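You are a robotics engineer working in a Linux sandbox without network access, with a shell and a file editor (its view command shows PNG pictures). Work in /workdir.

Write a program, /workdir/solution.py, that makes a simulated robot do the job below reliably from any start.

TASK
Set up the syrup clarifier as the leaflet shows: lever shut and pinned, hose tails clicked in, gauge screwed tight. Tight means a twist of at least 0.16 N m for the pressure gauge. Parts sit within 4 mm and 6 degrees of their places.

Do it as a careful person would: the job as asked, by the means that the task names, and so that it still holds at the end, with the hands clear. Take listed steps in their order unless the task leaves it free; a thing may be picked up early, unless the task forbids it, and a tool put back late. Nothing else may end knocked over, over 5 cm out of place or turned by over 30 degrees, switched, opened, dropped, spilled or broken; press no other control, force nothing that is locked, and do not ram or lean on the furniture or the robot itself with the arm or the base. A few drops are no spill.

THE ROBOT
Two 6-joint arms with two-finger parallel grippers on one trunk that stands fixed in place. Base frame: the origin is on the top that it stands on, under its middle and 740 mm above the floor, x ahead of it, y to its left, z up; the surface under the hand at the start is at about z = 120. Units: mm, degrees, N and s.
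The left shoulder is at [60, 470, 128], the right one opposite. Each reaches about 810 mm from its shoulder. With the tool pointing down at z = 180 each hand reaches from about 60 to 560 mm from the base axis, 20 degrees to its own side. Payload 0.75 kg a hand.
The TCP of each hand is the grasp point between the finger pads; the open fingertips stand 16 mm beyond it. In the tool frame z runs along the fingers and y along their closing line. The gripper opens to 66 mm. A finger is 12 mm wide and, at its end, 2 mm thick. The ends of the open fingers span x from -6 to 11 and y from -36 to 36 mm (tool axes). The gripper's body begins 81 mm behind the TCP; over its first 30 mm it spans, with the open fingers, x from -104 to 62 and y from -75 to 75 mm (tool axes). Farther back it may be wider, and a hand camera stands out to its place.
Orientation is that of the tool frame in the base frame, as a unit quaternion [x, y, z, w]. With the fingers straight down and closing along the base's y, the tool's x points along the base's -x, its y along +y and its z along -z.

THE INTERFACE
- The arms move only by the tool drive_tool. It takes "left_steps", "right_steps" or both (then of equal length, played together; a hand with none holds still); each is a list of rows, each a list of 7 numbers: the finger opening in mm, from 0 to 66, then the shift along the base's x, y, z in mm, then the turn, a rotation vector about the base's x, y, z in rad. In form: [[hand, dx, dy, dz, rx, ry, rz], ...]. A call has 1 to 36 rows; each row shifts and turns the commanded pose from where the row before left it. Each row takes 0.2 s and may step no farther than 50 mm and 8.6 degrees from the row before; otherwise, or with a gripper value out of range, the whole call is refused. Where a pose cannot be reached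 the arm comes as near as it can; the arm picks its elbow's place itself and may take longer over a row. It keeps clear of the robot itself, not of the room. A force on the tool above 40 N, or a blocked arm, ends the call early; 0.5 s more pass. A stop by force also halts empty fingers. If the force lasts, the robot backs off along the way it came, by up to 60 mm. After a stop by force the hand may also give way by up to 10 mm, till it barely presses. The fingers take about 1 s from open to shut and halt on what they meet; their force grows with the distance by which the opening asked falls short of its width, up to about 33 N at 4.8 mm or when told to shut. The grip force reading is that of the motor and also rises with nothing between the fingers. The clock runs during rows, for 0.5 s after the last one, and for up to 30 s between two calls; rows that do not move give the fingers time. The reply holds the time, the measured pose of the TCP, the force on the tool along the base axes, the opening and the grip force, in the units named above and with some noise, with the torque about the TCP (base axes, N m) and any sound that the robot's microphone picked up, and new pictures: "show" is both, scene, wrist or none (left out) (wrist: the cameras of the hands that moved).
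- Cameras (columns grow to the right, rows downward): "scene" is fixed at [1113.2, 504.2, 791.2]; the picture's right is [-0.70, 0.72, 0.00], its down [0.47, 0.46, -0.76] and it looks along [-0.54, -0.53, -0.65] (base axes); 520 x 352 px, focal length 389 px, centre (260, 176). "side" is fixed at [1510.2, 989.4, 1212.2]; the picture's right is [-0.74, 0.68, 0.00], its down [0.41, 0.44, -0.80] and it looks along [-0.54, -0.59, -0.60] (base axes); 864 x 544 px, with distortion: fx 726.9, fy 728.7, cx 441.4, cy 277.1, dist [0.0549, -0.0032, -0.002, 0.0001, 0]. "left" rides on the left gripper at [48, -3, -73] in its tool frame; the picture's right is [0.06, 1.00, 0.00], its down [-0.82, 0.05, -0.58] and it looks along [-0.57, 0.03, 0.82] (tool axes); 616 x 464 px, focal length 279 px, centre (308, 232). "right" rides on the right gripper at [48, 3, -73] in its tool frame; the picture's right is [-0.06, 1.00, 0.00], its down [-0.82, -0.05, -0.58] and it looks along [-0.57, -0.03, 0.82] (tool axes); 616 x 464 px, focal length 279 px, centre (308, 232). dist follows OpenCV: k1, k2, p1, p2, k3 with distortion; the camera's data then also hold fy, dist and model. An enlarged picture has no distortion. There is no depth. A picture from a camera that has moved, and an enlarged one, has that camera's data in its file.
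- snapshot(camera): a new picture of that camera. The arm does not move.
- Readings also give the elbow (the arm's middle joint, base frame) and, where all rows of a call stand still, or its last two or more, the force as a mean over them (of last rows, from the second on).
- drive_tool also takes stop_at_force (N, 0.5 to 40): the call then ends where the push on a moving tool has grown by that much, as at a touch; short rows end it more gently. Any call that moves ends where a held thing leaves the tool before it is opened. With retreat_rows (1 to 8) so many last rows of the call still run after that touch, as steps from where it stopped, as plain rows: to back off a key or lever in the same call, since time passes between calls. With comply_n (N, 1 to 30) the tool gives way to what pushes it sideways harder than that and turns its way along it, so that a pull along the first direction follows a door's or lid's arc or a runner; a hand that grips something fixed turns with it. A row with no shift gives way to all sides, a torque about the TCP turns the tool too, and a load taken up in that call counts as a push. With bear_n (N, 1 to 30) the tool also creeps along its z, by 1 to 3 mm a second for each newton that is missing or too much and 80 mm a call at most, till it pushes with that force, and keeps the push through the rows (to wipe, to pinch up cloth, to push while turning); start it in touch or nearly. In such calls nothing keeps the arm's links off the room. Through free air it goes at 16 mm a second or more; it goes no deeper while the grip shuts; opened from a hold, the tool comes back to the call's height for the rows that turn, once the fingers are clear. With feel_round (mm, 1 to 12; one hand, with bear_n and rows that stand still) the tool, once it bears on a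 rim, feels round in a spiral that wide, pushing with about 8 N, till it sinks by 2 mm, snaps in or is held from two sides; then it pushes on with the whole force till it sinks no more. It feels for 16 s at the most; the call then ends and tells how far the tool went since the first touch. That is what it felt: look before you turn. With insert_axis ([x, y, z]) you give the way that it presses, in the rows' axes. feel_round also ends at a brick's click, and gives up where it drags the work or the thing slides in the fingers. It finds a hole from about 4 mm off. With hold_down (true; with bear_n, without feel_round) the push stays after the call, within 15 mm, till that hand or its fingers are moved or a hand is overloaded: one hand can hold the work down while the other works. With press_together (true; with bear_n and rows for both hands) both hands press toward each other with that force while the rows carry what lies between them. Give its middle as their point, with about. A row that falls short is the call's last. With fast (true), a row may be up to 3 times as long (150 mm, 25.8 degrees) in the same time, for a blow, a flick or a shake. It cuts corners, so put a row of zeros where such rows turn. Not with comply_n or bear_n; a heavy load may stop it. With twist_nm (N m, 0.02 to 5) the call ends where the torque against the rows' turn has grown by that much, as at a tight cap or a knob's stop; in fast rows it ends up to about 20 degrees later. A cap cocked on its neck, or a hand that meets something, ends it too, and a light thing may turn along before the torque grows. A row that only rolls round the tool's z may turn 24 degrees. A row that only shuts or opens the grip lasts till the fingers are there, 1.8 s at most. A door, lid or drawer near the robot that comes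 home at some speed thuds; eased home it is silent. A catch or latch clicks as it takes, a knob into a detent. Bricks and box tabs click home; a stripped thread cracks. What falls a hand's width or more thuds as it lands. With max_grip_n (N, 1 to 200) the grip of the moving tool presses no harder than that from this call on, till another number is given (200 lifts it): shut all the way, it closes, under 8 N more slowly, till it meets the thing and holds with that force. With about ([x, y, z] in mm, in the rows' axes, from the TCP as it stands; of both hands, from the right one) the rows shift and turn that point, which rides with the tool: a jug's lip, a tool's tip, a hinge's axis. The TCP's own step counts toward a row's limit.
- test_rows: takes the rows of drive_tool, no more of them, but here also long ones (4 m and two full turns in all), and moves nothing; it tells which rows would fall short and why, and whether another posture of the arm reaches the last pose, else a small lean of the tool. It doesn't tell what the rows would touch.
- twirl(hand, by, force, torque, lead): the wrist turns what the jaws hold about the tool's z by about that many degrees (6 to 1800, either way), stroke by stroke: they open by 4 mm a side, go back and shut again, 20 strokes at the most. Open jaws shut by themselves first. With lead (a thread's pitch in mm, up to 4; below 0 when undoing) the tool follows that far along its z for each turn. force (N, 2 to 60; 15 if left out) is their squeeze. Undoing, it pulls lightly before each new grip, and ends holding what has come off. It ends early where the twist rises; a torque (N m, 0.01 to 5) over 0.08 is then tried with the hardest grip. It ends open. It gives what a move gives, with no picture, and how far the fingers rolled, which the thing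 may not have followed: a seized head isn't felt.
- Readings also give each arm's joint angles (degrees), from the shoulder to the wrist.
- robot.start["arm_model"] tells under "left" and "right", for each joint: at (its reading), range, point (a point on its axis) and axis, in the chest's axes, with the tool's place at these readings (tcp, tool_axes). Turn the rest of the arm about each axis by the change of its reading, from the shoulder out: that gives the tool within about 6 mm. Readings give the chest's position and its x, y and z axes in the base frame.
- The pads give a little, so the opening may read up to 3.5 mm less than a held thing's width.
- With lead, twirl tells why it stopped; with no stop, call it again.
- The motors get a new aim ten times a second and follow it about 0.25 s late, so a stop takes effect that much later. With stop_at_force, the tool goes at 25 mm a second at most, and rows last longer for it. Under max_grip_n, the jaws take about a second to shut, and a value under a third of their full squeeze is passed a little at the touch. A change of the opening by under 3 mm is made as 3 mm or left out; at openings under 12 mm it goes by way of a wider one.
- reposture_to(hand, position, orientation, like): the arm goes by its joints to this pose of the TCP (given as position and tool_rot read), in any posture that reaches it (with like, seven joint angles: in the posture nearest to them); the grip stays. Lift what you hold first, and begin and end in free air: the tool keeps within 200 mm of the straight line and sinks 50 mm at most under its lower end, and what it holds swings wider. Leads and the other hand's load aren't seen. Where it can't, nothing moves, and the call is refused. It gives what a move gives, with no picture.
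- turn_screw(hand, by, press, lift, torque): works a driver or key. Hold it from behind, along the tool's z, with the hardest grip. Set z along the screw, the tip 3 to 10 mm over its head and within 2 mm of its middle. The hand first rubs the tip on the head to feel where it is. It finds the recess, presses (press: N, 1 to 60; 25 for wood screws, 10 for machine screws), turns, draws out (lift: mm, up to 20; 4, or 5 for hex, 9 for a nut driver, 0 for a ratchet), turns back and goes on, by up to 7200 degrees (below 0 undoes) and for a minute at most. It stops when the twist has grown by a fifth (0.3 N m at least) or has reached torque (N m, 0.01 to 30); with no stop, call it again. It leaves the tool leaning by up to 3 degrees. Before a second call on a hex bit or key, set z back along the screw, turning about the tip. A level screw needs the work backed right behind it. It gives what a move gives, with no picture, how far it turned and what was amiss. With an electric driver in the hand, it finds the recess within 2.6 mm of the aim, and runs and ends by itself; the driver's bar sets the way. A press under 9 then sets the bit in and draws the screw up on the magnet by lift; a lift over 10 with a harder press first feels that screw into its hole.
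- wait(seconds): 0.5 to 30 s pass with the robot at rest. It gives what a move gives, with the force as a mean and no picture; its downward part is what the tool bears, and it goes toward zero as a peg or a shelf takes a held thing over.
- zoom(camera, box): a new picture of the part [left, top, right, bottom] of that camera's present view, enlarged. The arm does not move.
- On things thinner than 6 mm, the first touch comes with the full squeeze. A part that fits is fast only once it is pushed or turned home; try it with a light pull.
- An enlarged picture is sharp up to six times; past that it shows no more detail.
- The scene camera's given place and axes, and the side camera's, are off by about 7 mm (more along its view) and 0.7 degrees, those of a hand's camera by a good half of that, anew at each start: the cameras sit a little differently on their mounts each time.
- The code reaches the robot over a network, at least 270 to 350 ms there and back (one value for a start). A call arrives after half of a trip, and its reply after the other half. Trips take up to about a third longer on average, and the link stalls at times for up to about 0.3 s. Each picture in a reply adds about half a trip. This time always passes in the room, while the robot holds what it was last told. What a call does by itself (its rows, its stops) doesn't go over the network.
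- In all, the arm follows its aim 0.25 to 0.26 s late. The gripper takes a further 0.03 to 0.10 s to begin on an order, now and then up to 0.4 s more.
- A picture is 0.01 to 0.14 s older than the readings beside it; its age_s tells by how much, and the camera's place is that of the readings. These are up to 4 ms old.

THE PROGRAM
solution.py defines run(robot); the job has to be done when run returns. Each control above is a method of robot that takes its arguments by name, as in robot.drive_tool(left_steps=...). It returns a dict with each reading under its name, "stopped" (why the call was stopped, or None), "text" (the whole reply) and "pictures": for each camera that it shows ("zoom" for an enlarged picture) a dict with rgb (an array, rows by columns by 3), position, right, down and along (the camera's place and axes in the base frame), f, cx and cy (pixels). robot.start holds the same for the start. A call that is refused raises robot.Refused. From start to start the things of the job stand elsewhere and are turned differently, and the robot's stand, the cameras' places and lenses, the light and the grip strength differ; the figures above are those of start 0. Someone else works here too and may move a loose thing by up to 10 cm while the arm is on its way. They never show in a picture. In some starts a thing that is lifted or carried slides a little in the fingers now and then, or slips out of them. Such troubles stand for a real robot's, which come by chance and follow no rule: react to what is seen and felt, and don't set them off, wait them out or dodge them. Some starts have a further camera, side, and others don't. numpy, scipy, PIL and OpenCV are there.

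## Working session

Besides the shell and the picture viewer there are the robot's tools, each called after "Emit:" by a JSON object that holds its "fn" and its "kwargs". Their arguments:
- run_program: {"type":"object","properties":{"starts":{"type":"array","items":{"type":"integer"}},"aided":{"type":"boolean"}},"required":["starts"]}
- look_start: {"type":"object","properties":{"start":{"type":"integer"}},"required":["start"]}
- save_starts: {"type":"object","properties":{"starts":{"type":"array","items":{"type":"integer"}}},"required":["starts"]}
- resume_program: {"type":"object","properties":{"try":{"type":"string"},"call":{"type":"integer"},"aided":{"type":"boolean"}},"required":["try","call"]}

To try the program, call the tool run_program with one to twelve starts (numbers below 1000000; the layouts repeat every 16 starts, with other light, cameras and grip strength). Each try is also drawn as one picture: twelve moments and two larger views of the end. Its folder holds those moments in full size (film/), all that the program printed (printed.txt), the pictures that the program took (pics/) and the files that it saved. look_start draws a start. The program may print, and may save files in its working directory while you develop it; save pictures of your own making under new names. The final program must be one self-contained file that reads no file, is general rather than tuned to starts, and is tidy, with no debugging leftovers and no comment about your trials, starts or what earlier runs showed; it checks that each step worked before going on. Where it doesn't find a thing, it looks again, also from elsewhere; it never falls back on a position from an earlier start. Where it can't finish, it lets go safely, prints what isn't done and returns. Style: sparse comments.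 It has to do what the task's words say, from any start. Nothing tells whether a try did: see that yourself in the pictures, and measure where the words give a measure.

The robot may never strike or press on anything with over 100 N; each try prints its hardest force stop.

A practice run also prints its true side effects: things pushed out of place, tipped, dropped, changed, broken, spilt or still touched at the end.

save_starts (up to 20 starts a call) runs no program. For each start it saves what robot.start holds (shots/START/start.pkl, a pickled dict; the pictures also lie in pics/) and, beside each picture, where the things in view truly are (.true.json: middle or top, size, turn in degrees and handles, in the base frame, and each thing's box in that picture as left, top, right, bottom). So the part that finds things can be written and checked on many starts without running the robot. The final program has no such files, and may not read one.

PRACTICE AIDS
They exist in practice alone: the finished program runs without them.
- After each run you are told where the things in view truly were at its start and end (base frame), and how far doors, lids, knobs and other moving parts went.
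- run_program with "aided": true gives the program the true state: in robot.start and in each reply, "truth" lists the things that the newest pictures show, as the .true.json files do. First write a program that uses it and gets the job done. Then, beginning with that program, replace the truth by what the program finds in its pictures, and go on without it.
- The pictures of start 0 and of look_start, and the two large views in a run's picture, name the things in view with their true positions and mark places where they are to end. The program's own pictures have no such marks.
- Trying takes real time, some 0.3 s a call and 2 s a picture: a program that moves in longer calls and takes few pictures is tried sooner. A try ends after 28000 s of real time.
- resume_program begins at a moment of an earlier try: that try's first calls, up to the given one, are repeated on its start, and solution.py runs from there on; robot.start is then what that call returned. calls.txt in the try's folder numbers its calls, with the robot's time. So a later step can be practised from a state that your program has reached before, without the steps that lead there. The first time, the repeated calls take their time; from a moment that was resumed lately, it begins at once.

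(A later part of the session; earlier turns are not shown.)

```bash
cd /workdir; cat src/e_cell.py; cat src/m_job.py
```

```text
# ---------------------------------------------------------------- the robot and what it knows of the table

REGIONS = {'press': (340, 720, -240, 200), 'rack': (340, 720, -540, -140), 'tray': (320, 740, 140, 540)}
UPRIGHT = [rz(yaw) for yaw in range(0, 360, 4)]
PARKED = {'left': at(300, 480, 290) @ leaning(0, 5), 'right': at(300, -450, 290) @ leaning(0, 5)}


class Cell:
    def __init__(self, robot):
        self.robot, self.readings = robot, dict(robot.start)
        self.calibration = Calibration(robot.start)
        self.scene = View('scene', robot.start['pictures']['scene'])
        self.left, self.right = Arm(self, 'left'), Arm(self, 'right')
        self.shapes, self.sounds = {}, []
        # Each part: its shape, what carries it (None for the table) and its pose there.
        self.parts = {'press': (PRESS, 'press', at()), 'rack': (RACK, 'rack', at()), 'tray': (TRAY, 'tray', at()),
                      'lever': (LEVER, 'press', at(*PIVOT) @ rz(LEVER_OPEN)), 'gauge': (GAUGE, 'tray', TRAY_SEATS['gauge'])}
        self.parts.update({c: (TAILS[c], 'tray', TRAY_SEATS[c]) for c in SOCKETS}, pan=(PAN, 'lost', at()), pin=(PIN, 'lost', at()))
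        self.parts.update({f'{kind} {i}': (PLATES[kind], 'rack', rack_slot(i)) for i, kind in enumerate(RACKED)})

    def call(self, tool, **arguments):
        reply = getattr(self.robot, tool)(**arguments)
        self.readings.update(reply)
        if reply.get('heard'):
            self.sounds.append(reply['heard'])
        for arm in (self.left, self.right):
            if reply.get('stopped'):
                arm.halt()
            if arm.load and arm.width < max(arm.held - 3.5, 0.5 * arm.held - 0.4):
                name, arm.load = arm.load, None
                self.put(name, 'lost')
                raise Trouble(f'the {name} has slipped out of the fingers')
        return reply

    def drive(self, ways, **options):
        """Plays joint waypoints for one arm or both. Gives why it was stopped, if it was."""
        rows = []
        for i in range(max(map(len, ways.values()))):
            steps = np.array([arm.step(way[min(i, len(way) - 1)]) for arm, way in ways.items()])
            parts = int(max(norm(steps[:, :3]).max() / 45, norm(steps[:, 3:]).max() / 0.14)) + 1
            rows += [steps / parts] * parts
        for first in range(0, len(rows), 36):
            steps = {arm.side + '_steps': [[arm.opening, *row[k].tolist()] for row in rows[first:first + 36]] for k, arm in enumerate(ways)}
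            stopped = self.call('drive_tool', **steps, **options)['stopped']
            if stopped:
                return stopped
        return None

    def grip(self, openings, **options):
        for arm, opening in openings.items():
            arm.opening = float(opening)
        self.call('drive_tool', **{arm.side + '_steps': [[arm.opening, 0, 0, 0, 0, 0, 0]] * 2 for arm in openings}, **options)

    def relax(self, *arms, weight=0.0):
        """Takes the command back to where the arms are, so that they only bear down with this weight."""
        for arm in arms:
            arm.aim, arm.play = arm.joints, np.zeros(6)
            arm.trim = arm.lead(np.array([0, 0, -weight]))
        self.drive({arm: [arm.aim] * 2 for arm in arms})

    def frame(self, name):
        if name in SHOULDERS:
            return getattr(self, name).pose
        return at() if name in (None, 'lost') else flat(*self.calibration[name])

    def where(self, name):
        _, carrier, T = self.parts[name]
        return self.frame(carrier) @ T

    def put(self, name, carrier, T=None):
        T = self.where(name) if T is None else T
        self.parts[name] = (self.parts[name][0], carrier, inv(self.frame(carrier)) @ T)

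    def hand(self, width):
        key = 2 * round(width / 2)
        if key not in self.shapes:
            self.shapes[key] = hand_shape(key)
        return self.shapes[key]

    def whole(self, carrier):
        """One shape for a large thing with all that it carries."""
        on = [(shape, T) for shape, c, T in self.parts.values() if c == carrier]
        key = (carrier, b''.join(T.tobytes() for _, T in on))
        if key not in self.shapes:
            self.shapes[key] = Shape([p for shape, T in on for p in moved(T, shape.pieces)])
        return self.shapes[key]

    def things(self, *but):
        return [(shape, self.where(name)) for name, (shape, carrier, _) in self.parts.items()
                if name not in but and carrier not in (*but, 'lost')]

    def obstacles(self, arm, *but):
        other = self.right if arm is self.left else self.left
        return self.things(arm.side, *but) + [(self.hand(other.width), other.pose)]

    def room(self, arm, T, obstacles, width=None, limit=25.0):
        gap = clearance(self.hand(arm.opening if width is None else width), T, obstacles, limit)
        for shape, carrier, U in self.parts.values():
            if carrier == arm.side:
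                gap = clearance(shape, T @ U, obstacles, gap)
        return arm.elbow_room(T, obstacles, gap)

    # -------- moving

    def travel(self, arm, T, opening=None):
        """Goes to the pose by the lowest way that keeps clear of everything."""
        obstacles, start, goal = self.obstacles(arm), arm.aim, inverse(arm.side, T)
        arm.opening = arm.opening if opening is None else float(opening)
        up = np.array([0, -1.0, 0, 0, 0, 0])
        ends = [self.room(arm, forward(arm.side, q), obstacles, limit=40) for q in (start, goal)]
        best = (-np.inf, None)
        for a, b in sorted(itertools.product((0, 6, 13, 22), repeat=2), key=sum):
            way = arm.sweep([start] + [q + k * up for q, k in ((start, a), (goal, b)) if k] + [goal])
            spare = np.inf
            for i, q in enumerate(way):
                wanted = min(30, ends[0] + 4 * i - 1, ends[1] + 4 * (len(way) - 2 - i) - 1)
                spare = min(spare, self.room(arm, forward(arm.side, q), obstacles, limit=30) - wanted)
                if spare < best[0]:
                    break
            if spare > best[0]:
                best = spare, way
            if spare >= 0:
                break
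        arm.trim = np.zeros(6)
        stopped = self.drive({arm: best[1]})
        if stopped:
            raise Trouble(f'the {arm.side} arm was stopped on its way: {stopped}')
        trace('   travel', arm.side, arm.adrift, arm.pose[:3, 3] - T[:3, 3])
        if arm.adrift or norm(arm.pose[:3, 3] - T[:3, 3]) > 8:
            arm.anchor()
            trace('   anchored', arm.pose[:3, 3] - T[:3, 3])

    def park(self, arm):
        if norm(untwist(inv(arm.pose) @ PARKED[arm.side])) > 40:
            self.travel(arm, PARKED[arm.side])

    # -------- looking

    def picture(self, camera, target=None, radius=None):
        """A new view, enlarged to a ball of that radius round the target if one is given."""
        arm = getattr(self, camera) if camera in SHOULDERS else None
        zoom = 1
        if target is not None:
            view = self.scene if arm is None else View(camera, self.robot.start['pictures'][camera])
            view.pose = self.calibration.camera(view, self.calibration.x) if arm is None else self.eye(arm, arm.pose)
            zoom = min(6.0, view.size[1] * norm(target - view.pose[:3, 3]) / view.f / (2 * radius))
        if zoom > 1.2:
            half = view.size / zoom / 2
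            u = np.clip(view.project(target), half, view.size - half)
            view = View(camera, self.call('zoom', camera=camera, box=np.r_[u - half, u + half].tolist())['pictures']['zoom'])
        else:
            view = View(camera, self.call('snapshot', camera=camera)['pictures'][camera])
        view.pose = self.calibration.camera(view, self.calibration.x)
        view.hands = [(self.hand(a.width), a.pose) for a in (self.left, self.right) if a is not arm]
        if arm:
            view.hands.append((Shape(self.hand(arm.width).pieces[5:], 20), self.calibration.tool(view, self.calibration.x)))
        return view

    def eye(self, arm, T):
        return T @ self.calibration.mounts[arm.side] @ twist(self.calibration[arm.side + ' camera'])

    def replace(self, view):
        """Brings a view's pose up to date with the calibration."""
        view.pose = self.calibration.camera(view, self.calibration.x)
        if view.camera in SHOULDERS:
            view.hands[-1] = (view.hands[-1][0], self.calibration.tool(view, self.calibration.x))
        return view

    def observe(self, view, name):
        """Finds a large thing near its known place, and learns from that. Gives whether it was there."""
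        shape, T, others = self.whole(name), self.frame(name), self.things(name)
        spread = 4 * self.calibration.spread(self.replace(view), name)
        doubt = np.sqrt(spread.diagonal()[:3].max()) * view.f / norm(T[:3, 3] - view.pose[:3, 3])
        for wide in (True,) if doubt > 6 else (False, True):
            wider = spread + spread_of(4, 4, 0, 0, 0, 1.5) * wide
            starts = align(shape, T, view, wider, others, int(np.clip(2 * doubt, 28, 75))) if wide else [T]
            U, information, share = best_fit(shape, starts, [view], wider, others)
            U, information, share = fit(shape, U, [view], wider, others) if wide else (U, information, share)
            trace('observe', name, view.camera, wide, doubt, share, untwist(inv(T) @ U))
            if share > (0.55 if wide else 0.6) and self.calibration.update(view, name, inv(view.pose) @ U, information):
                self.replace(view)
                return True
        return False

    def find(self, name):
        """Looks for a large thing all over its part of the table."""
        x0, x1, y0, y1 = REGIONS[name]
        view = self.picture('scene', np.array([(x0 + x1) / 2, (y0 + y1) / 2, 60]), 250)
        x, P = self.calibration.x.copy(), self.calibration.P.copy()
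        for _, T in search(self.whole(name), view, REGIONS[name], UPRIGHT, count=2):
            self.calibration.loosen(name, 6, 3, T)
            trace('find', name, self.calibration[name])
            if self.observe(view, name):
                return True
        self.calibration.x, self.calibration.P = x, P
        return False

    def look(self, camera, name):
        """Checks on a large thing that was touched, or may have been moved."""
        view = self.picture(camera)
        for _ in range(3):
            before = self.calibration[name].copy()
            self.calibration.loosen(name, 2, 1)
            if not self.observe(view, name):
                self.relocate(name)
            elif norm((self.calibration[name] - before) * (1, 1, 2)) < 1.5:
                break
        return view

    def relocate(self, name):
        """Finds a large thing again that may have moved."""
        self.calibration.loosen(name, 4, 2)
        middle = apply(self.frame(name), self.whole(name).middle)
        if not (self.observe(self.picture('scene', middle, 190), name) or self.find(name)):
            raise Trouble(f'the {name} is not to be seen')

    def outlooks(self, arm, target, distance, tilts=(10, 25, 40, 55), turns=(-40, -20, 0, 20, 40), rolls=(0, 70, -70, 150, -150),
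                 above=13):
        """Tool poses from which the hand's camera has the target so many degrees above its middle."""
        for tilt, aside, roll in itertools.product(tilts, turns, rolls):
            T = leaning(arm.radial(target) + aside, tilt, roll)
            T = at(*(target - apply(self.eye(arm, T), rx(above)[:3, 2] * distance))) @ T
            if strain(arm.side, T) < 1:
                yield T

    def watch(self, arm, points, distance, direction, avoid=(), gap=25, above=16, unlike=()):
        """Brings the hand's camera to see the points, nearly along the direction and unlike earlier views. Gives whether it could."""
        points, direction = np.array(points, float), np.array(direction, float) / norm(direction)
        target, obstacles = points.mean(0), self.obstacles(arm) + list(avoid)

        def merit(T):
            eye = self.eye(arm, T)[:3, 3]
            far = norm(target - eye)
            alike = sum(max(0, 0.55 - norm(eye - view.pose[:3, 3]) / far) for view in unlike)
            return (target - eye) @ direction / far - 4 * alike - 0.1 * strain(arm.side, T) - 0.0003 * abs(inverse(arm.side, T)[5])

        def hidden(T):
            eye = self.eye(arm, T)[:3, 3]
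            return np.mean(np.any([s.hides(apply(inv(U), eye), apply(inv(U), points), 0) for s, U in obstacles], 0))

        for more in (0, 45, 90):
            poses = self.outlooks(arm, target, distance + more, range(-10, 61, 10), range(-75, 76, 15), (0, 50, -50), above)
            fair = (T for T in sorted(poses, key=merit, reverse=True) if self.room(arm, T, obstacles, limit=gap) >= gap)
            options = list(itertools.islice(fair, 12))
            if options:
                self.travel(arm, max(options, key=lambda T: merit(T) - hidden(T)), None if arm.load else 66)
                return True
        return False

    def refit(self, name, views, spread, wide=False, radii=(8, 6, 4, 3, 2.5)):
        """Finds a part near its known pose. Gives the share of its edges that were met."""
        (shape, carrier, U), T, others = self.parts[name], self.where(name), self.things(name)
        spread = pivoted(spread, apply(inv(U), PINCH)) if carrier in SHOULDERS else spread
        starts = [T] + (align(shape, T, views[0], spread, others) if wide else [])
        U, _, share = best_fit(shape, starts, views, spread, others, radii)
        trace('refit', name, share, untwist(inv(T) @ U))
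        if share > 0.4:
            self.put(name, carrier, U)
        return share

    def study(self, arm, name, target, count, taken):
        """Looks at a large thing from postures unlike those taken so far."""
        obstacles = self.obstacles(arm)
        poses = [T for T in self.outlooks(arm, target, 250) if self.room(arm, T, obstacles, limit=50) >= 45]
        for _ in range(count if poses else 0):
            novelty = lambda T: min(norm((inverse(arm.side, T) - q) * (2, 2, 1, 1, 1, 0.4)) for q in taken)
            first = lambda T: -abs(inverse(arm.side, T)[5]) - 30 * strain(arm.side, T)
            T = max(poses, key=novelty if taken else first)
            taken.append(inverse(arm.side, T))
            self.travel(arm, T)
            self.observe(self.picture(arm.side), name)

    def find_fingers(self, arm):
        view = self.picture(arm.side)
        view.hands = []
        shape, T = finger_ends(arm.width), self.calibration.tool(view, self.calibration.x)
        spread = self.calibration.spread(view, 'fingers')
        T, information, share = best_fit(shape, align(shape, T, view, spread, (), 55), [view], spread)
        trace('fingers', share, untwist(inv(arm.pose) @ T))
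        return share > 0.4 and self.calibration.update(view, 'fingers', inv(view.pose) @ T, information * 0.1)

    def survey(self):
        for arm in (self.left, self.right):
            high = at(z=max(0, 330 - arm.pose[2, 3])) @ arm.pose
            self.drive({arm: arm.sweep([arm.aim, inverse(arm.side, high), inverse(arm.side, PARKED[arm.side])])})
            arm.anchor()
            self.find_fingers(arm)
        for name in REGIONS:
            if not self.find(name):
                raise Trouble(f'the {name} is not to be seen')
        view = self.picture('scene', np.array([260, 20, 110.0]), 360)
        stances = [rz(yaw) for yaw in range(50, 132, 2)]
        self.parts['leaflet'] = (LEAFLET, None, search(LEAFLET, view, (120, 360, -220, 240), stances, cell=3)[0][1])
        for arm, name, middle in ((self.right, 'rack', (0, 0, 90)), (self.left, 'tray', (-40, 0, 20))):
            taken = []
            self.study(arm, name, apply(self.frame(name), middle), 4, taken)
            self.study(arm, 'press', apply(self.frame('press'), (24, -12, 90)), 3, taken)
            self.park(arm)
        spread, others = spread_of(15, 15, 1, 0.3, 0.3, 2), self.things('leaflet')
        starts = align(LEAFLET, self.where('leaflet'), self.replace(view), spread, others)
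        self.put('leaflet', None, best_fit(LEAFLET, starts, [view], spread, others)[0])


# ---------------------------------------------------------------- the job


def clear_table(cell):
    """Finds the pin so as not to knock it away, and takes the pan out of the press's way."""
    seek(cell, 'pan')
    if cell.parts['pin'][1] == 'lost':
        with contextlib.suppress(Trouble):
            seek(cell, 'pin')
    stage_pan(cell)


def place_press(cell):
    way = press_way(cell, best_place(cell, REACH_FOR_STACK, STACK_YAWS))
    lane = Shape([box(-110, 190, -100, 90, -30, 150), box(-20, 170, -270, -100, -30, 150)], 10)
    for _ in range(3):
        if cell.parts['pin'][1] is None and any(lane.distance(apply(inv(press_at(*p)) @ cell.where('pin'), [(0, 0, 0)])) < 20 for p in way[::3]):
            seek(cell, 'pin')
            stage_small(cell, 'pin')
    cell.park(cell.left)
    bring_press(cell, REACH_FOR_STACK, STACK_YAWS)


def lowest_place(cell, name):
    """The pose on the free table in which the left hand, as it holds the part, can set it down lowest."""
    arm, (shape, _, U), options = cell.left, cell.parts[name], []
    for aside, tilt, roll in itertools.product(range(-90, 91, 15), range(0, 71, 10), range(0, 360, 45)):
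        turned = leaning(aside, tilt, roll) @ U
        turned = at(*-apply(turned, shape.middle)[:2], -apply(turned, shape.skin)[:, 2].min()) @ turned
        options.append((apply(turned, shape.middle)[2] + tilt / 30, turned))
    for _, turned in sorted(options, key=lambda o: o[0]):
        if clearance(cell.hand(arm.width + 10), turned @ inv(U), [], 1) > 0:
            for above, Y in resting_places(cell, name, [turned]):
                if max(strain('left', X @ inv(U)) for X in (above, Y)) < 1 and cell.room(arm, at(z=5) @ Y @ inv(U), cell.obstacles(arm), limit=4) > 3:
                    return Y
    raise Trouble(f'there is no place for the {name}')


def put_down(cell, arm):
    """Gets rid of what the hand holds: a plate goes back into the rack, other parts onto the free table."""
    name = arm.load
    if arm is cell.right:
        Y, lift, carrier = cell.frame('rack') @ rack_slot(int(name[-1])), 125, 'rack'
        arm.move(at(z=max(30, 265 - cell.where(name)[2, 3])) @ arm.pose)
    else:
        Y, lift, carrier = lowest_place(cell, name), 45, None
        arm.move(at(z=15 if name == 'pan' else 35) @ arm.pose)
        if name == 'pan' and cell.room(arm, at(z=90) @ arm.pose, cell.obstacles(arm), limit=1) < 0:
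            arm.move(at(*cell.frame('press')[:3, 1] * -110) @ arm.pose)
    cell.travel(arm, tool_for(cell, name, at(z=lift) @ Y))
    lower(cell, arm, [at(z=-1) @ Y], 8)
    let_go(cell, arm, arm.width + 10, carrier, Y)


def withdraw(cell):
    """Frees both hands and takes them out of the way."""
    for arm in sorted((cell.left, cell.right), key=lambda arm: bool(arm.load)):
        for _ in range(3):
            with contextlib.suppress(Trouble, cell.robot.Refused):
                cell.relax(arm)
                if arm.load:
                    put_down(cell, arm)
                elif cell.room(arm, arm.pose, cell.obstacles(arm), arm.width) < 15:
                    let_go(cell, arm, min(66, arm.width + 10))
                cell.park(arm)
                break
        if arm.load:
            let_go(cell, arm, min(66, arm.width + 10), 'lost')


STEPS = [('finding the press, the rack and the tray', Cell.survey, 3),
         ('clearing the table', clear_table, 5),
         ('bringing the press within reach', place_press, 4),
         ('sliding the drip pan in', slide_pan, 6),
         ('hanging the plates', stack_plates, 8),
         ('shutting the lever', shut_lever, 3),
         ('pinning the lever', fit_pin, 6),
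         ('clicking the red tail in', lambda cell: fit_tail(cell, 'red'), 6),
         ('clicking the blue tail in', lambda cell: fit_tail(cell, 'blue'), 6),
         ('setting the gauge in', fit_gauge, 6),
         ('screwing the gauge tight', tighten_gauge, 3)]


def attempt(cell, what, step, tries):
    for again in range(tries):
        try:
            for name in REGIONS if again and step is not Cell.survey else ():
                with contextlib.suppress(Trouble):
                    cell.relocate(name)
            step(cell)
            return True
        except Exception as trouble:
            print(f'While {what}: {trouble}.')
            trace('TROUBLE', what, repr(trouble), cell.robot.n, '' if isinstance(trouble, Trouble) else __import__('traceback').format_exc())
            withdraw(cell)
    return False


def work(cell, first=0):
    for i, (what, step, tries) in list(enumerate(STEPS))[first:]:
        if not attempt(cell, what, step, tries):
            print('Not done:', '; '.join(what for what, _, _ in STEPS[i:]))
            return
        trace('DONE', i, what, cell.robot.n, cell.readings['t'])
        CHECKPOINT[0](cell, str(i))
    withdraw(cell)


def run(robot):
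    work(Cell(robot))
```

```bash
cd /workdir; cat src/k_plugs.py; grep -n "def close_up" -A22 src/*.py
```

```text
# ---------------------------------------------------------------- pin, tails and gauge

# Twists on the gauge as the wrist reads them (N m), its own friction included.
SEATING, TIGHT = 0.18, 0.42


def round_grips(height, depth, tilts, spins=range(0, 360, 10), best=25):
    """Grips across a part's axis, with the fingers' ends so deep beyond it."""
    return [(abs(tilt - best) / 100 + roll / 900, at(z=height) @ leaning(spin, tilt, roll) @ at(-3.5, 0, depth - 16))
            for tilt in tilts for spin in spins for roll in (0, 180)]


def holds_on(name, tilts, best):
    """The ways to hold a small part, best first: grips, thickness and spare opening."""
    if name == 'gauge':
        by_faces = round_grips(DIAL - 4, 9, tilts, (0, 180), best) + round_grips(DIAL + 3, 9, tilts, (0, 180), best)
        return [(by_faces, 19.6, 10), (round_grips(DIAL, 6, tilts, (90, 270), best), 41.8, 10)]
    thick, height = (16.2, 8.5) if name == 'pin' else (19, 10.5)
    by_head = [(round_grips(height, depth, tilts, best=best), thick, spare) for depth, spare in ((4, 10), (2, 6))]
    # On a tail's stem the fingertips bear on its collar, so that they cannot slide as they press it home.
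    return by_head if name == 'pin' else [(round_grips(25, 5, tilts, best=best), 11, 14)] + by_head


def seat_routes(cell, name, mouth):
    """For a grip, the ways of the part down into a mouth on the press, turned so that the left hand reaches and sees it."""
    S, view = cell.frame('press') @ mouth, View('left', cell.robot.start['pictures']['left'])
    rim, press = apply(S, rod(0, 0, 10, 0, 0.5).high[::3]), [(cell.whole('press'), cell.frame('press'))]

    def routes(G):
        for aside in range(-45, 46, 15):
            Y = S @ rz(cell.left.radial(S[:3, 3]) + aside - bearing((S @ G)[:3, 2]))
            view.pose = cell.eye(cell.left, at(z=8 - cell.parts[name][0].low[2]) @ Y @ G)
            yield abs(aside) / 120 + 0.8 * (1 - view.shows(rim, press).mean()), [at(z=45) @ Y, Y]
    return routes


def see_mouth(cell, view, seat):
    """The seat's pose in one view: first by the whole press, then by the edges round the mouth alone. None if it isn't seen."""
    S, others = cell.frame('press') @ seat, cell.things('press')
    whole = Shape(moved(inv(seat), cell.whole('press').pieces))
    spread = spread_of(3, 3, 3, 0.5, 0.5, 0.5)
    U, _, share = best_fit(whole, [S] + align(whole, S, view, spread, others), [view], spread, others, (12, 8, 5, 4, 3))
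    mouth = Shape(moved(inv(seat), PRESS.pieces + moved(cell.parts['lever'][2], LEVER.pieces)), 0.8).within(24)
    ray = inv(U)[:3] @ view.pose[:, 3]
    spread = spread_of(1.5, 1.5, 1.5, 0.05, 0.05, 0.05)
    spread[:3, :3] -= 2 * np.outer(ray, ray) / (ray @ ray)
    others = [(shape, U @ inv(S) @ T) for shape, T in cell.things('lever', 'left', 'right') if shape is not PRESS] + cell.things('press')
    V, _, near = best_fit(mouth, [U] + align(mouth, U, view, spread, others, 14), [view], spread, others, (8, 6, 4, 3))
    trace('   seat', view.camera, share, untwist(inv(S) @ U), near, untwist(inv(U) @ V)[:3])
    return V if near > 0.45 else U if share > 0.45 else None


def sight(cell, name, seat):
    """Looks at a part and its seat with both hands' cameras. Gives the seat's pose as the left hand sees it."""
    middle = (apply(cell.frame('press') @ seat, (0, 0, -8)) + apply(cell.where(name), cell.parts[name][0].middle)) / 2
    views, seats = [], []
    for camera in SHOULDERS:
        view = cell.picture(camera, middle, 60)
        S = see_mouth(cell, view, seat)
        if S is not None:
            seats.append(S)
            shift = seats[0] @ inv(S)
            view.pose, view.hands = shift @ view.pose, [(hand, shift @ T) for hand, T in view.hands]
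            views.append(view)
    if not views:
        raise Trouble('the press is not where it was')
    shape, T, others = cell.parts[name][0], cell.where(name), cell.things(name)
    pinch = cell.left.pose @ at(*PINCH) if cell.left.load else T @ rz(cell.left.radial(T[:3, 3]) - yaw_of(T))
    turns = [pinch @ ry(a) @ inv(pinch) @ T for a in range(-16, 17, 4)]
    spread = pivoted(spread_of(1.5, 1.5, 1.5, 3, 3, 3), apply(inv(T), pinch[:3, 3]))
    U, _, share = best_fit(shape, [T] + slide(shape, turns, views, 7, 0.5, others)[:4], views, spread, others)
    trace('refit', name, share, untwist(inv(T) @ U))
    if share > 0.4:
        cell.put(name, cell.parts[name][1], U)
    for view in views:
        shot(f'{name}{cell.robot.n}{view.camera}', view, cell.things(), 1)
    return seats[0]


def tip_of(cell, name, S):
    return apply(inv(S) @ cell.where(name), (0, 0, cell.parts[name][0].low[2]))


def feel_in(cell, name, S):
    """Lowers the part lightly while steering its tip onto the seat's axis; where it meets the rim, it circles. Gives whether it went in."""
    arm, length = cell.left, -cell.parts[name][0].low[2]
    offset, tip, stalls = np.zeros(2), tip_of(cell, name, S), 0
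    z = tip[2]
    while tip[2] > min(6 - length, -3.5):
        if stalls > 22:
            return False
        wanted = np.clip(0.2 * (stalls - 5), 0, 2.6) * rz(50 * stalls)[:2, 0]
        offset = np.clip(offset + 0.5 * (wanted - tip[:2]), -4.5, 4.5)
        z = max(z - (1.5 if tip[2] > -2 else 2.5), tip[2] - 9)
        if arm.move(tool_for(cell, name, S @ at(*offset, z + length)), 2):
            return False
        last, tip = tip, tip_of(cell, name, S)
        stalls += last[2] - tip[2] < 0.4
        trace('     feel', stalls, tip, offset, z, arm.force)
    return True


def lower_into(cell, name, seat):
    """Brings the part in the left hand down into its seat. Gives the seat's pose as that hand sees it."""
    arm, length = cell.left, -cell.parts[name][0].low[2]
    above = lambda S, z: tool_for(cell, name, S @ at(z=length + z))
    cell.travel(arm, above(cell.frame('press') @ seat, 25))
    for _ in range(4):
        cell.look('right', 'press')
        S, cell.sounds = cell.frame('press') @ seat, []
        for height in (11, 5):
            arm.move(above(S, height), 3)
            S = sight(cell, name, seat)
            trace('  tip', tip_of(cell, name, S), tilt_of(inv(S) @ cell.where(name)))
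        if feel_in(cell, name, S):
            S = sight(cell, name, seat)
            tip = tip_of(cell, name, S)
            trace('  in', tip, tilt_of(inv(S) @ cell.where(name)))
            if tip[2] < -2 and norm(tip[:2]) < 3.5:
                return S
        arm.move(above(S, 25), 5)
    raise Trouble(f'the {name} does not go into its seat')


def press_home(cell, name, S, forces):
    """Pushes the part straight down its seat, ever harder, till it clicks."""
    arm, aside, home = cell.left, np.zeros(3), S @ at(*tip_of(cell, name, S)[:2])
    arm.move(tool_for(cell, name, home), 2)
    for force in forces:
        if 'snap' in cell.sounds:
            break
        arm.trim = arm.lead(aside - (0, 0, force), cell.parts[name][2][:3, 3])
        slid = np.clip(cell.where(name)[2, 3] - home[2, 3], -5, 0)
        stopped = cell.drive({arm: [inverse('left', tool_for(cell, name, at(z=slid) @ home))] * 2})
        trace('  push', force, untwist(inv(S) @ cell.where(name)), arm.force, cell.sounds)
        aside += 0.6 * arm.force * (1, 1, 0)
        if stopped:
            break


def watch_seat(cell, G, seat):
    T = cell.frame('press') @ seat
    across = rz(cell.left.radial(T[:3, 3]) + 90)[:3, 0] - (0, 0, 0.6)
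    avoid = [(cell.hand(30), at(z=z) @ T @ G) for z in (0, 40, 80)]
    cell.watch(cell.right, apply(T, [(0, 0, 0), (0, 0, 10), (0, 0, 20)]), 220, across, avoid)


def roll_out(cell, name):
    """Two fingertips on top of a part that lies against something draw it a little way into the open."""
    arm, X, radius = cell.left, cell.where(name), cell.parts[name][0].high[0]
    middle, across = apply(X, head_of(cell.parts[name][0])[1]), rz(bearing(X[:3, 2]) + 90)[:3, 0]
    room = lambda v: min(shape.distance(apply(inv(T), [middle + v]))[0] for shape, T in cell.things(name))
    shift = at(*max((8 * across, -8 * across), key=room))
    grips = round_grips(head_of(cell.parts[name][0])[1][2], -0.67 * radius, range(40, 141, 10), best=90)
    found = plan(cell, arm, name, [(cost + 6 * (X @ G)[2, 2], G) for cost, G in grips], lambda G: [(0, [shift @ X])], 1.5 * radius, 0.5)
    if not found:
        raise Trouble(f'the left hand finds no grip on the {name}')
    T = approach(cell, arm, name, found[0], 1.5 * radius)
    for goal in (at(z=-2.5) @ T, at(z=-2.5) @ shift @ T, at(z=5) @ shift @ T):
        arm.move(goal, 2)
        trace('   roll', arm.pose[:3, 3] - T[:3, 3], arm.force)
    arm.move(shift @ T @ at(z=-45))
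    cell.put(name, None, shift @ X)


def lying_places(cell, name):
    """Routes that lay a small part down near the left arm, its tip pointing away from it, best first."""
    turns = [rz(yaw) @ ry(-90) @ rz(spin) for yaw in (-30, 0, 30) for spin in range(0, 360, 90 if name == 'gauge' else 15)]
    stances = [at(z=-apply(U, cell.parts[name][0].skin)[:, 2].min()) @ U for U in turns]

    def cost(Y):
        return abs(norm(Y[:2, 3] - SHOULDERS['left'][:2]) - 480) / 200 + max(0, 160 - norm(Y[:3, 3] - cell.where('pan')[:3, 3])) / 100

    return sorted(((cost(route[-1]), route) for route in resting_places(cell, name, stances)), key=lambda r: r[0])[:144]


def stage_small(cell, name):
    """Lays a small part down where it is easy to take; one that is too hemmed in is only given more room."""
    routes = lying_places(cell, name)
    if not any(set_aside(cell, name, grips, routes, *sizes) for grips, *sizes in holds_on(name, range(40, 141, 10), 90)):
        roll_out(cell, name)


def choose_plug(cell, name, mouth):
    """A grip in which the part can go straight into its seat, with that seat, the thickness and the spare opening; or None."""
    for grips, thick, spare in holds_on(name, range(10, 81, 10), 25)[:None if name == 'gauge' else 1]:
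        found = plan(cell, cell.left, name, grips, seat_routes(cell, name, mouth), thick + spare, 0.5)
        if found:
            return found[0], inv(cell.frame('press')) @ found[1][-1], thick, spare
    return None


def plug(cell, name, mouth):
    """Takes a part and lowers it into its seat. Gives the seat on the press and its pose as the left hand sees it."""
    cell.park(cell.right)
    for _ in range(5):
        if cell.parts[name][1] not in ('tray', 'press'):
            seek(cell, name)
        if cell.parts[name][1] == 'tray' and not choose_plug(cell, name, mouth):
            bring_press(cell, REACH_FOR_PLUGS, PLUG_YAWS)
        found = choose_plug(cell, name, mouth)
        if found:
            G, seat, thick, spare = found
            watch_seat(cell, G, seat)
            take(cell, cell.left, name, G, thick, spare)
            return seat, lower_into(cell, name, seat)
        stage_small(cell, name)
    raise Trouble(f'the left hand finds no grip on the {name}')


def release(cell, name, seat):
    """Lets go of a seated part, and makes sure that it stands straight in its seat. Gives how proud it stands."""
    cell.relax(cell.left, weight=6)
    let_go(cell, cell.left, cell.left.width + 13, 'press', cell.frame('press') @ seat)
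    X = inv(sight(cell, name, seat)) @ cell.where(name)
    trace('seated', name, untwist(X), cell.sounds)
    cell.put(name, 'press', cell.frame('press') @ seat @ X)
    if norm(X[:2, 3]) > 3 or tilt_of(X) > 7:
        cell.put(name, None)
        raise Trouble(f'the {name} is not in its seat')
    cell.put(name, 'press', cell.frame('press') @ seat @ at(z=max(0, X[2, 3])) @ rz(yaw_of(X)))
    return X[2, 3]


def fit_pin(cell):
    seat, S = plug(cell, 'pin', at(*apply(cell.parts['lever'][2], (36.2, 0, 139))))
    press_home(cell, 'pin', S, (4, 8))
    if release(cell, 'pin', seat) > 1.5:
        raise Trouble('the pin is not home')


def fit_tail(cell, colour):
    seat, S = plug(cell, colour, at(*SOCKETS[colour], SOCKET_TOP))
    press_home(cell, colour, S, (6, 11, 16, 20, 24, 28, 31, 34))
    proud = release(cell, colour, seat)
    if proud > {'snap': 1.5, 'pop': -1}.get(cell.sounds[-1] if cell.sounds else None, 0.4):
        raise Trouble(f'the {colour} tail has not clicked in')


def fit_gauge(cell):
    seat, S = plug(cell, 'gauge', at(*PORT, PORT_TOP))
    press_home(cell, 'gauge', S, (3, 6))
    if release(cell, 'gauge', seat) > 4.8:
        raise Trouble('the gauge is not in the port')


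def choose_sweep(cell):
    """The right hand's poses on the gauge, by their azimuth on the press, with the range through which it can turn clockwise."""
    obstacles, azimuths, options = cell.obstacles(cell.right, 'gauge'), np.arange(360, -360, -10), []
    for tilt, roll in itertools.product(range(10, 56, 5), (0, 180)):
        def pose(a, tilt=tilt, roll=roll):
            return cell.frame('press') @ at(*PORT, PORT_TOP + 2 + DIAL) @ leaning(a, tilt, roll) @ at(z=-2)

        efforts = np.array([max(strain('right', pose(a) @ at(z=z)) for z in (0, -40)) for a in azimuths[:36]] * 2)
        options += [(efforts[i:i + 10].max() + tilt / 60, pose, azimuths[i]) for i in range(36) if efforts[i:i + 10].max() < 1]
    for _, pose, first in sorted(options, key=lambda o: o[0]):
        if all(cell.room(cell.right, pose(a), obstacles, 58, 4) > 3 for a in range(first, first - 91, -15)):
            return pose, first, first - 90
    raise Trouble('the right hand finds no grip on the gauge')


def stroke(cell, pose, azimuth, end, twists):
    """Shuts on the gauge, turns it on clockwise, in small steps once it seats, and opens. Gives whether it has come up tight."""
    arm, tight = cell.right, False
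    felt = lambda: azimuth + yaw_of(arm.pose @ inv(pose(azimuth)))
    if arm.grip(0) < 15:
        arm.grip(58)
        raise Trouble('the fingers missed the gauge')
    start = felt()
    while azimuth > end and not tight:
        way = np.linspace(azimuth, max(end, azimuth - (1.5 if max(twists[-4:]) > SEATING else 12)), 4)[1:]
        stopped = cell.drive({arm: [inverse('right', pose(a)) for a in way]})
        azimuth = way[-1]
        twists.append(cell.readings['right_moment'][2])
        tight = twists[-1] > TIGHT and felt() - azimuth > 1
        trace('   turn', azimuth, felt(), np.array(cell.readings['right_moment']), arm.force, arm.width, cell.sounds)
        if stopped:
            break
    cell.put('gauge', 'press', cell.where('gauge') @ rz(felt() - start))
    if twists[-1] > SEATING:
        cell.relax(arm)
    arm.grip(58)
    return tight


def tighten_gauge(cell):
    arm, tight, twists = cell.right, False, [0.0]
    cell.park(cell.left)
    pose, first, end = choose_sweep(cell)
    square = lambda: first - (first + 5 - yaw_of(cell.parts['gauge'][2])) % 90 + 5
    for _ in range(8):
        cell.travel(arm, pose(square()) @ at(z=-45), 58)
        expect(cell, 'gauge', [cell.look('right', 'press')], spread_of(0.5, 0.5, 1.5, 1, 1, 5))
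        X = cell.parts['gauge'][2]
        trace('gauge', untwist(inv(at(*PORT, PORT_TOP)) @ X), tight)
        if tight and X[2, 3] < PORT_TOP + 2:
            return cell.park(arm)
        cell.put('gauge', 'press', cell.frame('press') @ at(*PORT, X[2, 3]) @ rz(yaw_of(X)))
        arm.move(pose(square()), 7)
        arm.settle(pose(square()), (0, 0, 0), within=1.0, tries=2)
        for turn_no in range(4):
            if turn_no:
                cell.drive({arm: [inverse('right', pose(a)) for a in np.linspace(end, square(), 13)[1:]]})
            tight = stroke(cell, pose, square(), end, twists)
            if tight:
                break
        let_go(cell, arm, 58)
    raise Trouble('the gauge does not come up tight')


src/h_plates.py:22:def close_up(cell):
src/h_plates.py-23-    """Notes that the plates in the press are now face to face. Gives the length of the stack."""
src/h_plates.py-24-    filled = 0
src/h_plates.py-25-    for name in hanging(cell):
src/h_plates.py-26-        half = cell.parts[name][0].high[0]
src/h_plates.py-27-        cell.put(name, 'press', hung(cell, filled + half))
src/h_plates.py-28-        filled += 2 * half
src/h_plates.py-29-    return filled
src/h_plates.py-30-
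src/h_plates.py-31-
src/h_plates.py-32-def watch_stack(cell):
src/h_plates.py-33-    P = cell.frame('press')
src/h_plates.py-34-    avoid = [(Shape([box(-40, 130, -80, 200, 100, 420)], 20), P)]
src/h_plates.py-35-    cell.watch(cell.left, apply(P, [(50, -50, 250), (50, 50, 250), (50, 0, 150), (0, 0, 135)]), 290, P[:3, :3] @ (-1, 0, -0.6), avoid)
src/h_plates.py-36-
src/h_plates.py-37-
src/h_plates.py-38-def entry_for(cell, half):
src/h_plates.py-39-    """Where a plate can go down behind the others."""
src/h_plates.py-40-    end = max([0] + [cell.parts[n][2][0, 3] + cell.parts[n][0].high[0] for n in hanging(cell)])
src/h_plates.py-41-    return min(end + half + 12, (end + CAM_FACE) / 2)
src/h_plates.py-42-
src/h_plates.py-43-
src/h_plates.py-44-def shove(cell, name, z):
```

```bash
cd /workdir; grep -n "lever\|observe\|TROUBLE\|DONE" runs/047_start99/trace.txt | awk -F: '$1>0' | sed -n '/DONE 4/,$p' | cut -c1-220 | head -70; ls runs/047_start99 | head -80
```

```text
387:DONE 4 hanging the plates 486 1015.7
391:observe press left False 3.04 0.73 [-0.86  0.03  0.37 -0.07  0.1   0.16]
392:observe press left False 0.99 0.67 [-0.08 -0.09  0.42 -0.09  0.13  0.03]
393:refit lever 0.76 [ 0.07  0.16  0.04 -0.01  0.    2.87]
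394:lever at 29.87 [500.82 -39.57 118.87]
396:plan lever 0.3 tilts 45.0 45.0 grip [ 79.8    2.83 158.83] [-0.   -0.71 -0.71] to [450.9   25.06   0.  ]
400:lever 27.87 28.98 0 F [-1.3 15.6  1.3] [-6.86  0.77 12.6 ] [ 79.83  -0.   157.1 ] [-1.49  1.4   0.03] 21.4
401:lever 26.98 28.71 3 F [-0.36 22.4   3.  ] [-9.   -0.74 16.8 ] [ 79.82   0.   157.23] [-1.59  1.49  0.04] 21.4
402:lever 26.71 27.87 6 F [ 0.06 25.63  0.8 ] [-9.  -1.6 18.9] [ 80.23   0.   157.25] [-1.79  1.79 -0.45] 21.4
403:lever 25.87 26.76 9 F [-0.48 24.26  0.2 ] [-7.07 -2.41 21.8 ] [ 80.84  -0.   157.21] [-2.08  2.51 -0.17] 21.4
404:lever 24.76 22.48 12 F [-1.34 10.96 -3.6 ] [-7.82 -2.54 24.7 ] [ 81.08  -0.   157.45] [-2.19  2.51 -0.17] 21.4
405:lever 20.48 19.07 7.72 F [-1.73  6.25 -3.2 ] [-9.66 -3.33 22.3 ] [ 81.05  -0.   157.33] [-2.28  2.52 -0.08] 21.4
406:lever 17.07 15.04 10.72 F [-1.11  9.95 -4.6 ] [-10.93  -5.44  25.8 ] [ 81.2   -0.   157.44] [-2.3   2.6  -0.18] 21.4
410:observe press left False 2.99 0.66 [ 1.72  2.1   0.61 -0.19 -0.02 -0.93]
411:observe press left False 3.03 0.67 [ 0.19  0.04  0.58 -0.17 -0.03 -0.02]
412:observe press left False 1.0 0.7 [ 0.14  0.23  0.47  0.01 -0.07 -0.22]
413:refit lever 0.78 [-0.13  0.13  0.06 -0.   -0.01 -0.32]
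414:lever at 17.68 [498.39 -39.28 117.79]
415:plan lever 1.02 tilts 35.0 35.0 grip [ 80.39   2.22 159.28] [-0.15 -0.55 -0.82] to [449.71  26.28   0.  ]
419:lever 5.68 7.2 0 F [-6.75  0.82 -1.1 ] [ 0.32 -9.13 12.6 ] [ 79.18   0.   155.03] [-0.8 -0.4 -0.1] 21.4
420:lever -4.8 -2.91 0 F [-5.15  0.3   0.7 ] [ 1.79 -9.21 11.3 ] [ 79.01   0.   155.01] [-1.09 -0.71 -0.11] 21.4
421:lever -14.91 -13.84 0 F [-6.72 -0.91  0.5 ] [ 4.21 -7.95 11.7 ] [ 78.99   0.   155.31] [-1.19 -0.81 -0.11] 21.4
422:lever -25.84 -24.81 0 F [-5.79 -3.5   1.2 ] [ 4.47 -6.44 11.4 ] [ 78.96   0.   155.11] [-1.39 -0.91 -0.11] 21.4
423:lever -36.81 -35.05 0 F [-1.68 -1.02 -3.6 ] [ 5.36 -5.67 12.6 ] [ 79.06   0.   155.27] [-1.59 -1.01 -0.11] 21.4
424:lever -47.05 -45.54 0 F [ 1.05  3.59 -1.  ] [ 5.96 -4.18 11.8 ] [ 79.05  -0.   155.26] [-1.89 -1.21 -0.21] 21.4
425:lever -57.54 -56.43 0 F [ 0.83  5.58 -0.4 ] [ 7.25 -2.42 12.1 ] [ 79.2    0.   155.05] [-1.98 -1.32 -0.21] 21.4
426:lever -68.43 -67.34 0 F [-1.5  5.9 -0.3] [ 6.52 -1.62 11.8 ] [ 78.97   0.   155.11] [-2.08 -1.42 -0.21] 21.4
427:lever -79.34 -78.05 0 F [-2.29  7.88 -1.6 ] [ 5.07 -0.31 11.9 ] [ 79.29  -0.   154.84] [-2.18 -1.52 -0.21] 21.4
428:lever -90.05 -89.08 0 F [-4.24  6.2  -2.  ] [ 6.03  0.8  10.6 ] [ 79.35  -0.   154.82] [-2.28 -1.52 -0.21] 21.4
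429:lever -97.0 -90.97 0 F [-10.18  23.52   1.  ] [ 5.95  0.24 10.1 ] [ 80.5   -0.   154.36] [-2.18 -1.72 -0.01] 21.4
430:lever -97.0 -91.86 3 F [-10.63  26.85   1.4 ] [ 3.9  -0.45 13.1 ] [ 80.12  -0.   154.16] [-2.27 -1.92 -0.11] 21.4
431:lever -97.0 -92.86 6 F [-10.32  27.62   0.6 ] [ 4.24 -1.31 15.2 ] [ 80.44   0.   154.06] [-2.66 -2.24 -0.13] 21.4
434:observe press left False 3.0 0.56 [-1.09 -0.28  0.01  0.17  0.1  -0.75]
435:observe press left True 3.0 0.55 [-1.06  0.3   0.05  0.41  0.1  -0.78]
436:observe press left False 3.04 0.56 [-0.13 -0.19 -0.01  0.15  0.1  -0.04]
437:observe press left True 3.04 0.56 [-0.1   0.46  0.03  0.42  0.1  -0.06]
438:observe press left False 1.01 0.53 [-0.03 -0.17 -0.    0.12  0.06  0.05]
439:observe press left True 1.01 0.53 [-0.02  0.09  0.02  0.23  0.06  0.04]
441:observe press left False 3.1 0.51 [-0.28 -1.07 -0.35 -0.01  0.01  0.05]
442:observe press left True 3.1 0.51 [-0.31 -1.18 -0.42 -0.03  0.    0.06]
443:observe press scene True 7.99 0.7 [ 0.98 -0.74  0.09 -0.11  0.04 -0.01]
444:observe press left False 3.18 0.51 [-1.24 -0.48 -0.35 -0.01  0.    0.05]
445:observe press left True 3.18 0.51 [-1.27 -0.54 -0.41 -0.02  0.    0.06]
446:observe press scene True 7.96 0.69 [-0.06 -0.09  0.07 -0.07  0.03  0.02]
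447:observe press left False 3.18 0.51 [-1.19 -0.46 -0.35 -0.    0.    0.03]
448:observe press left True 3.18 0.5 [-1.19 -0.28 -0.41  0.07 -0.    0.02]
449:observe press scene True 7.96 0.69 [ 0.   -0.09  0.08 -0.07  0.02 -0.  ]
450:observe press left False 1.25 0.53 [-1.14 -0.47 -0.31 -0.   -0.02  0.04]
451:observe press left True 1.25 0.52 [-1.21 -0.59 -0.41 -0.03 -0.01  0.06]
452:TROUBLE shutting the lever Trouble('the lever is not to be seen') 559 
454:observe press scene True 7.14 0.69 [ 0.02 -0.01 -0.08 -0.08 -0.03 -0.03]
455:observe rack scene True 7.45 0.66 [-2.59  1.62  1.86  0.14  0.76 -0.21]
456:observe tray scene True 7.34 0.86 [ 0.38  1.58 -2.92 -0.23 -0.14 -0.06]
459:observe press left False 3.09 0.59 [-1.43 -0.76  0.03 -0.09  0.18  0.22]
460:observe press left True 3.09 0.6 [-1.47 -0.87  0.06 -0.13  0.21  0.25]
461:observe press left False 1.01 0.56 [-0.16 -0.12 -0.1  -0.07  0.18  0.  ]
462:observe press left True 1.01 0.56 [-0.22 -0.23 -0.08 -0.12  0.22  0.04]
463:refit lever 0.22 [-0.03  0.02 -0.01 -0.   -0.   -1.48]
465:observe press left False 3.09 0.53 [-0.2   0.71  0.14  0.11  0.13 -0.02]
466:observe press left True 3.09 0.56 [-0.22  2.36  0.42  0.75  0.22 -0.2 ]
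467:observe press left False 3.12 0.55 [-0.06  0.22  0.29  0.57  0.16 -0.  ]
468:observe press left True 3.12 0.56 [-0.13  0.34  0.37  0.73  0.21 -0.05]
469:observe press left False 1.02 0.55 [-0.06  0.17  0.26  0.55  0.16  0.01]
470:observe press left True 1.02 0.56 [-0.13  0.3   0.34  0.71  0.2  -0.04]
471:refit lever 0.36 [-0.12  0.03 -0.04 -0.   -0.   -1.88]
472:TROUBLE shutting the lever Trouble('the lever is not to be seen') 569 
474:observe press scene True 7.14 0.67 [ 1.26 -1.42 -0.05 -0.05  0.02  0.02]
475:observe rack scene True 7.38 0.66 [ 0.54 -0.63  1.79  0.1   0.79  0.12]
476:observe tray scene True 7.36 0.86 [-0.41  0.96 -2.53 -0.21 -0.22 -0.01]
479:observe press left False 3.13 0.5 [-0.97  0.35 -0.11  0.03 -0.   -0.03]
calls.txt
ck_0.pkl
ck_1.pkl
ck_2.pkl
ck_3.pkl
ck_4.pkl
end_7a461.png
end_7b485.png
film
film.png
frame_4a247.png
frame_4b270.png
frame_5a386.png
frame_5b411.png
laypan175.png
laypan179.png
laypan183.png
laypan187.png
lever18.png
lever30.png
log.pkl
pad_0a424.png
pad_0b447.png
pad_1a351.png
pad_1b375.png
pad_2a282.png
pad_2b305.png
pad_3a215.png
pad_3b235.png
pics
printed.txt
ribbed_6a316.png
ribbed_6b340.png
seekpan162.png
seekpan55.png
seekpin65.png
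seekpin90.png
seepan194.png
seepan203.png
solution.py
takeend_7449.png
takeframe_4237.png
takeframe_5377.png
takepad_0413.png
takepad_1342.png
takepad_2272.png
takepad_3206.png
takepan165.png
takepan67.png
takepin93.png
takeribbed_6307.png
trace.txt
```

```bash
cd /workdir; sed -n 1,60p dev/replay.py; grep -n "" runs/047_start99/calls.txt | sed -n 545,580p | cut -c1-160; cat dev/harness.py | head -80
```

```text
from truth import *
import io
from PIL import Image
class Run:
    def __init__(s,name):
        s.d=f'/workdir/runs/{name}'; s.log=pickle.load(open(s.d+'/log.pkl','rb'))
        files=[f for f in sorted(glob.glob(s.d+'/pics/*.png'),key=lambda f:int(os.path.basename(f).split('_')[0])) if '/000_' not in f]
        ns=[int(l.split()[0]) for l in open(s.d+'/calls.txt') if l.split()[-1] in('snapshot','zoom')]
        s.pics={n:[(os.path.basename(f)[:-4].split('_')[1],f)] for n,f in zip(ns[-len(files):],files)}
    def before(s,n,k): return [m for m in sorted(s.pics) if m<=n][-k:]
    def cell(s,ck,n=None):
        c,k,start=pickle.load(open(f'{s.d}/ck_{ck}.pkl','rb'))
        class R: pass
        R.start=start; R.n=k; R.Refused=KeyError; c.robot=R
        for key,(sh,ca,T) in c.parts.items():
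            new={'press':PRESS,'rack':RACK,'tray':TRAY,'lever':LEVER,'gauge':GAUGE,'leaflet':LEAFLET,'pin':PIN,'pan':PAN,**TAILS}.get(key) or PLATES[key.split()[0]]
            c.parts[key]=(new,ca,T)
        if n: s.at(c,n)
        return c
    def at(s,c,n):
        e=[e for e in s.log if e['n']<=n][-1]; c.readings.update(e['r']); c.robot.n=n
        for h in SHOULDERS:
            a=getattr(c,h); a.aim=e[h]['aim']; a.opening=a.width
    def view(s,c,n,camera=None):
        s.at(c,n); k,f=s.pics[n][0]; j=json.load(open(f[:-4]+'.json'))
        pic=dict(j); pic['rgb']=np.array(Image.open(f).convert('RGB'))
        if k=='zoom':
            k=min(('scene','left','right'),key=lambda h: norm(np.array(j['position'])-(c.scene.given[:3,3] if h=='scene' else read_pose(c.readings,h)[:3,3])))
        v=View(k,pic); arm=getattr(c,k) if k in SHOULDERS else None
        v.pose=c.calibration.camera(v,c.calibration.x)
        v.hands=[(c.hand(a.width),a.pose) for a in (c.left,c.right) if a is not arm]
        if arm: v.hands.append((Shape(c.hand(arm.width).pieces[5:],20),c.calibration.tool(v,c.calibration.x)))
        v.n=n
        return v
545:545 1137.9 s drive_tool
546:546 1139.1 s drive_tool
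547:547 1140.8 s drive_tool
548:548 1142.0 s drive_tool
549:549 1144.0 s drive_tool
550:550 1148.4 s drive_tool
551:551 1150.3 s drive_tool
552:552 1152.2 s drive_tool
553:553 1156.6 s drive_tool
554:554 1157.0 s snapshot
555:555 1163.5 s drive_tool
556:556 1163.9 s snapshot
557:557 1166.2 s zoom
558:558 1170.3 s zoom
559:559 1174.5 s zoom
560:560 1179.3 s drive_tool
561:561 1183.7 s drive_tool
562:562 1185.0 s drive_tool
563:563 1185.3 s zoom
564:564 1187.9 s zoom
565:565 1189.4 s zoom
566:566 1194.5 s drive_tool
567:567 1194.9 s snapshot
568:568 1200.2 s drive_tool
569:569 1200.6 s snapshot
570:570 1207.6 s drive_tool
571:571 1212.2 s drive_tool
572:572 1213.6 s drive_tool
573:573 1214.0 s zoom
574:574 1216.5 s zoom
575:575 1218.1 s zoom
576:576 1223.5 s drive_tool
577:577 1223.9 s snapshot
578:578 1226.3 s zoom
579:579 1230.7 s zoom
580:580 1235.0 s zoom
import pickle, copy, traceback, time, os
import lib
from lib import *
class Spy:
    """Counts calls, logs them, and remembers the last truth."""
    def __init__(s,robot,n=0):
        s._r=robot; s.start=robot.start; s.Refused=robot.Refused; s.n=n; s.log=[]; s.cell=None; s.truth={}; s.verbose=False; s.pics=[]
    def __getattr__(s,name):
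        f=getattr(s._r,name)
        def g(**k):
            r=f(**k); s.n+=1
            for t in r.get('truth',[]) or []: s.truth[t['name']]=t
            c=s.cell
            if r.get('stopped') or s.verbose: trace('   call',s.n,name,{a:b for a,b in k.items() if 'steps' not in a},r['text'][:600].replace('\n',' | ') if s.verbose else r['stopped'])
            for l in r['text'].split('\n'):
                if (':' not in l and name not in('zoom','snapshot')) or 'sound' in l or 'heard' in l or 'slip' in l or 'slid' in l: trace('   call',s.n,'SAYS',l)
            if c and 't' in r:
                s.log.append(dict(n=s.n,name=name,k={a:b for a,b in k.items() if 'steps' not in a},sides=[h for h in SHOULDERS if h+'_steps' in k],r={a:b for a,b in r.items() if a not in('pictures','truth')},
                   **{h:dict(cmd=getattr(c,h).command.copy(),play=getattr(c,h).play.copy(),aim=getattr(c,h).aim.copy(),trim=getattr(c,h).trim.copy()) for h in SHOULDERS}))
            return r
        return g
def save(cell,name):
    r=cell.robot; sh=cell.shapes; cell.robot=None; cell.shapes={}
    pickle.dump((cell,r.n,r.start),open(f'ck_{name}.pkl','wb')); cell.robot=r; cell.shapes=sh
    trace('CHECKPOINT',name,'call',r.n,'t',cell.readings['t'])
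def begin(robot,path=None,cls=None):
    cls=cls or getattr(lib,'Job',Cell)
    if path:
        cell,n,start=pickle.load(open(path,'rb')); spy=Spy(robot,n); spy.start=start; cell.robot=spy; cell.__class__=cls; cell.sounds=[]
        for a in (cell.left,cell.right): a.adrift=getattr(a,'adrift',False); a.held=getattr(a,'held',0)
        for k,(sh,c,T) in cell.parts.items():
            new={'press':PRESS,'rack':RACK,'tray':TRAY,'lever':LEVER,'gauge':GAUGE,'leaflet':LEAFLET,'pin':PIN,'pan':getattr(lib,'PAN',None),**TAILS}.get(k) or PLATES[k.split()[0]]
            cell.parts[k]=(new,c,T)
    else:
        spy=Spy(robot); cell=cls(spy)
    spy.cell=cell; lib.CHECKPOINT[0]=save
    old=cell.picture
    return cell
def finish(cell):
    pickle.dump(cell.robot.log,open('log.pkl','wb'))
def overlay(view,items,k=2,col=(255,0,255)):
    im=cv2.resize(view.rgb,None,fx=k,fy=k,interpolation=cv2.INTER_CUBIC)
    for j,(m,T) in enumerate(items):
        i,u,n=view.outline(m,T,items[:j]+items[j+1:])
        for a,b in zip(u,n):
            a=(a+.5)*k-.5; t=np.array([b[1],-b[0]])*1.2
            cv2.line(im,tuple(((a-t)*16).astype(int)),tuple(((a+t)*16).astype(int)),col,1,cv2.LINE_AA,4)
    return im
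def shot(name,view,items,k=1.5):
    cv2.imwrite(name+'.png',overlay(view,items,k)[...,::-1])
def resume(robot,tests):
    """tests: (run, checkpoint, names to drop once, last step)"""
    for run,ck,drops,last in tests:
        p=f'/workdir/runs/{run}/ck_{ck}.pkl'; r=pickle.load(open(p,'rb'))[0].readings
        if abs(r['t']-robot.start['t'])<3 and norm(np.array(r['left_position'])-robot.start['left_position'])<3: break
    else: raise SystemExit('no checkpoint')
    c=begin(robot,p); c.readings.update(robot.start); drop(drops); del lib.STEPS[last+1:]
    try: work(c,ck+1)
    finally: finish(c)
def drop(drops):
    drops=list(drops); old=lib.take
    def take(cell,arm,name,*a,**k):
        old(cell,arm,name,*a,**k)
        if name in drops:
            drops.remove(name); trace('PRACTICE DROP',name); arm.grip(min(66,arm.width+9)); arm.grip(0)
    lib.take=take
```

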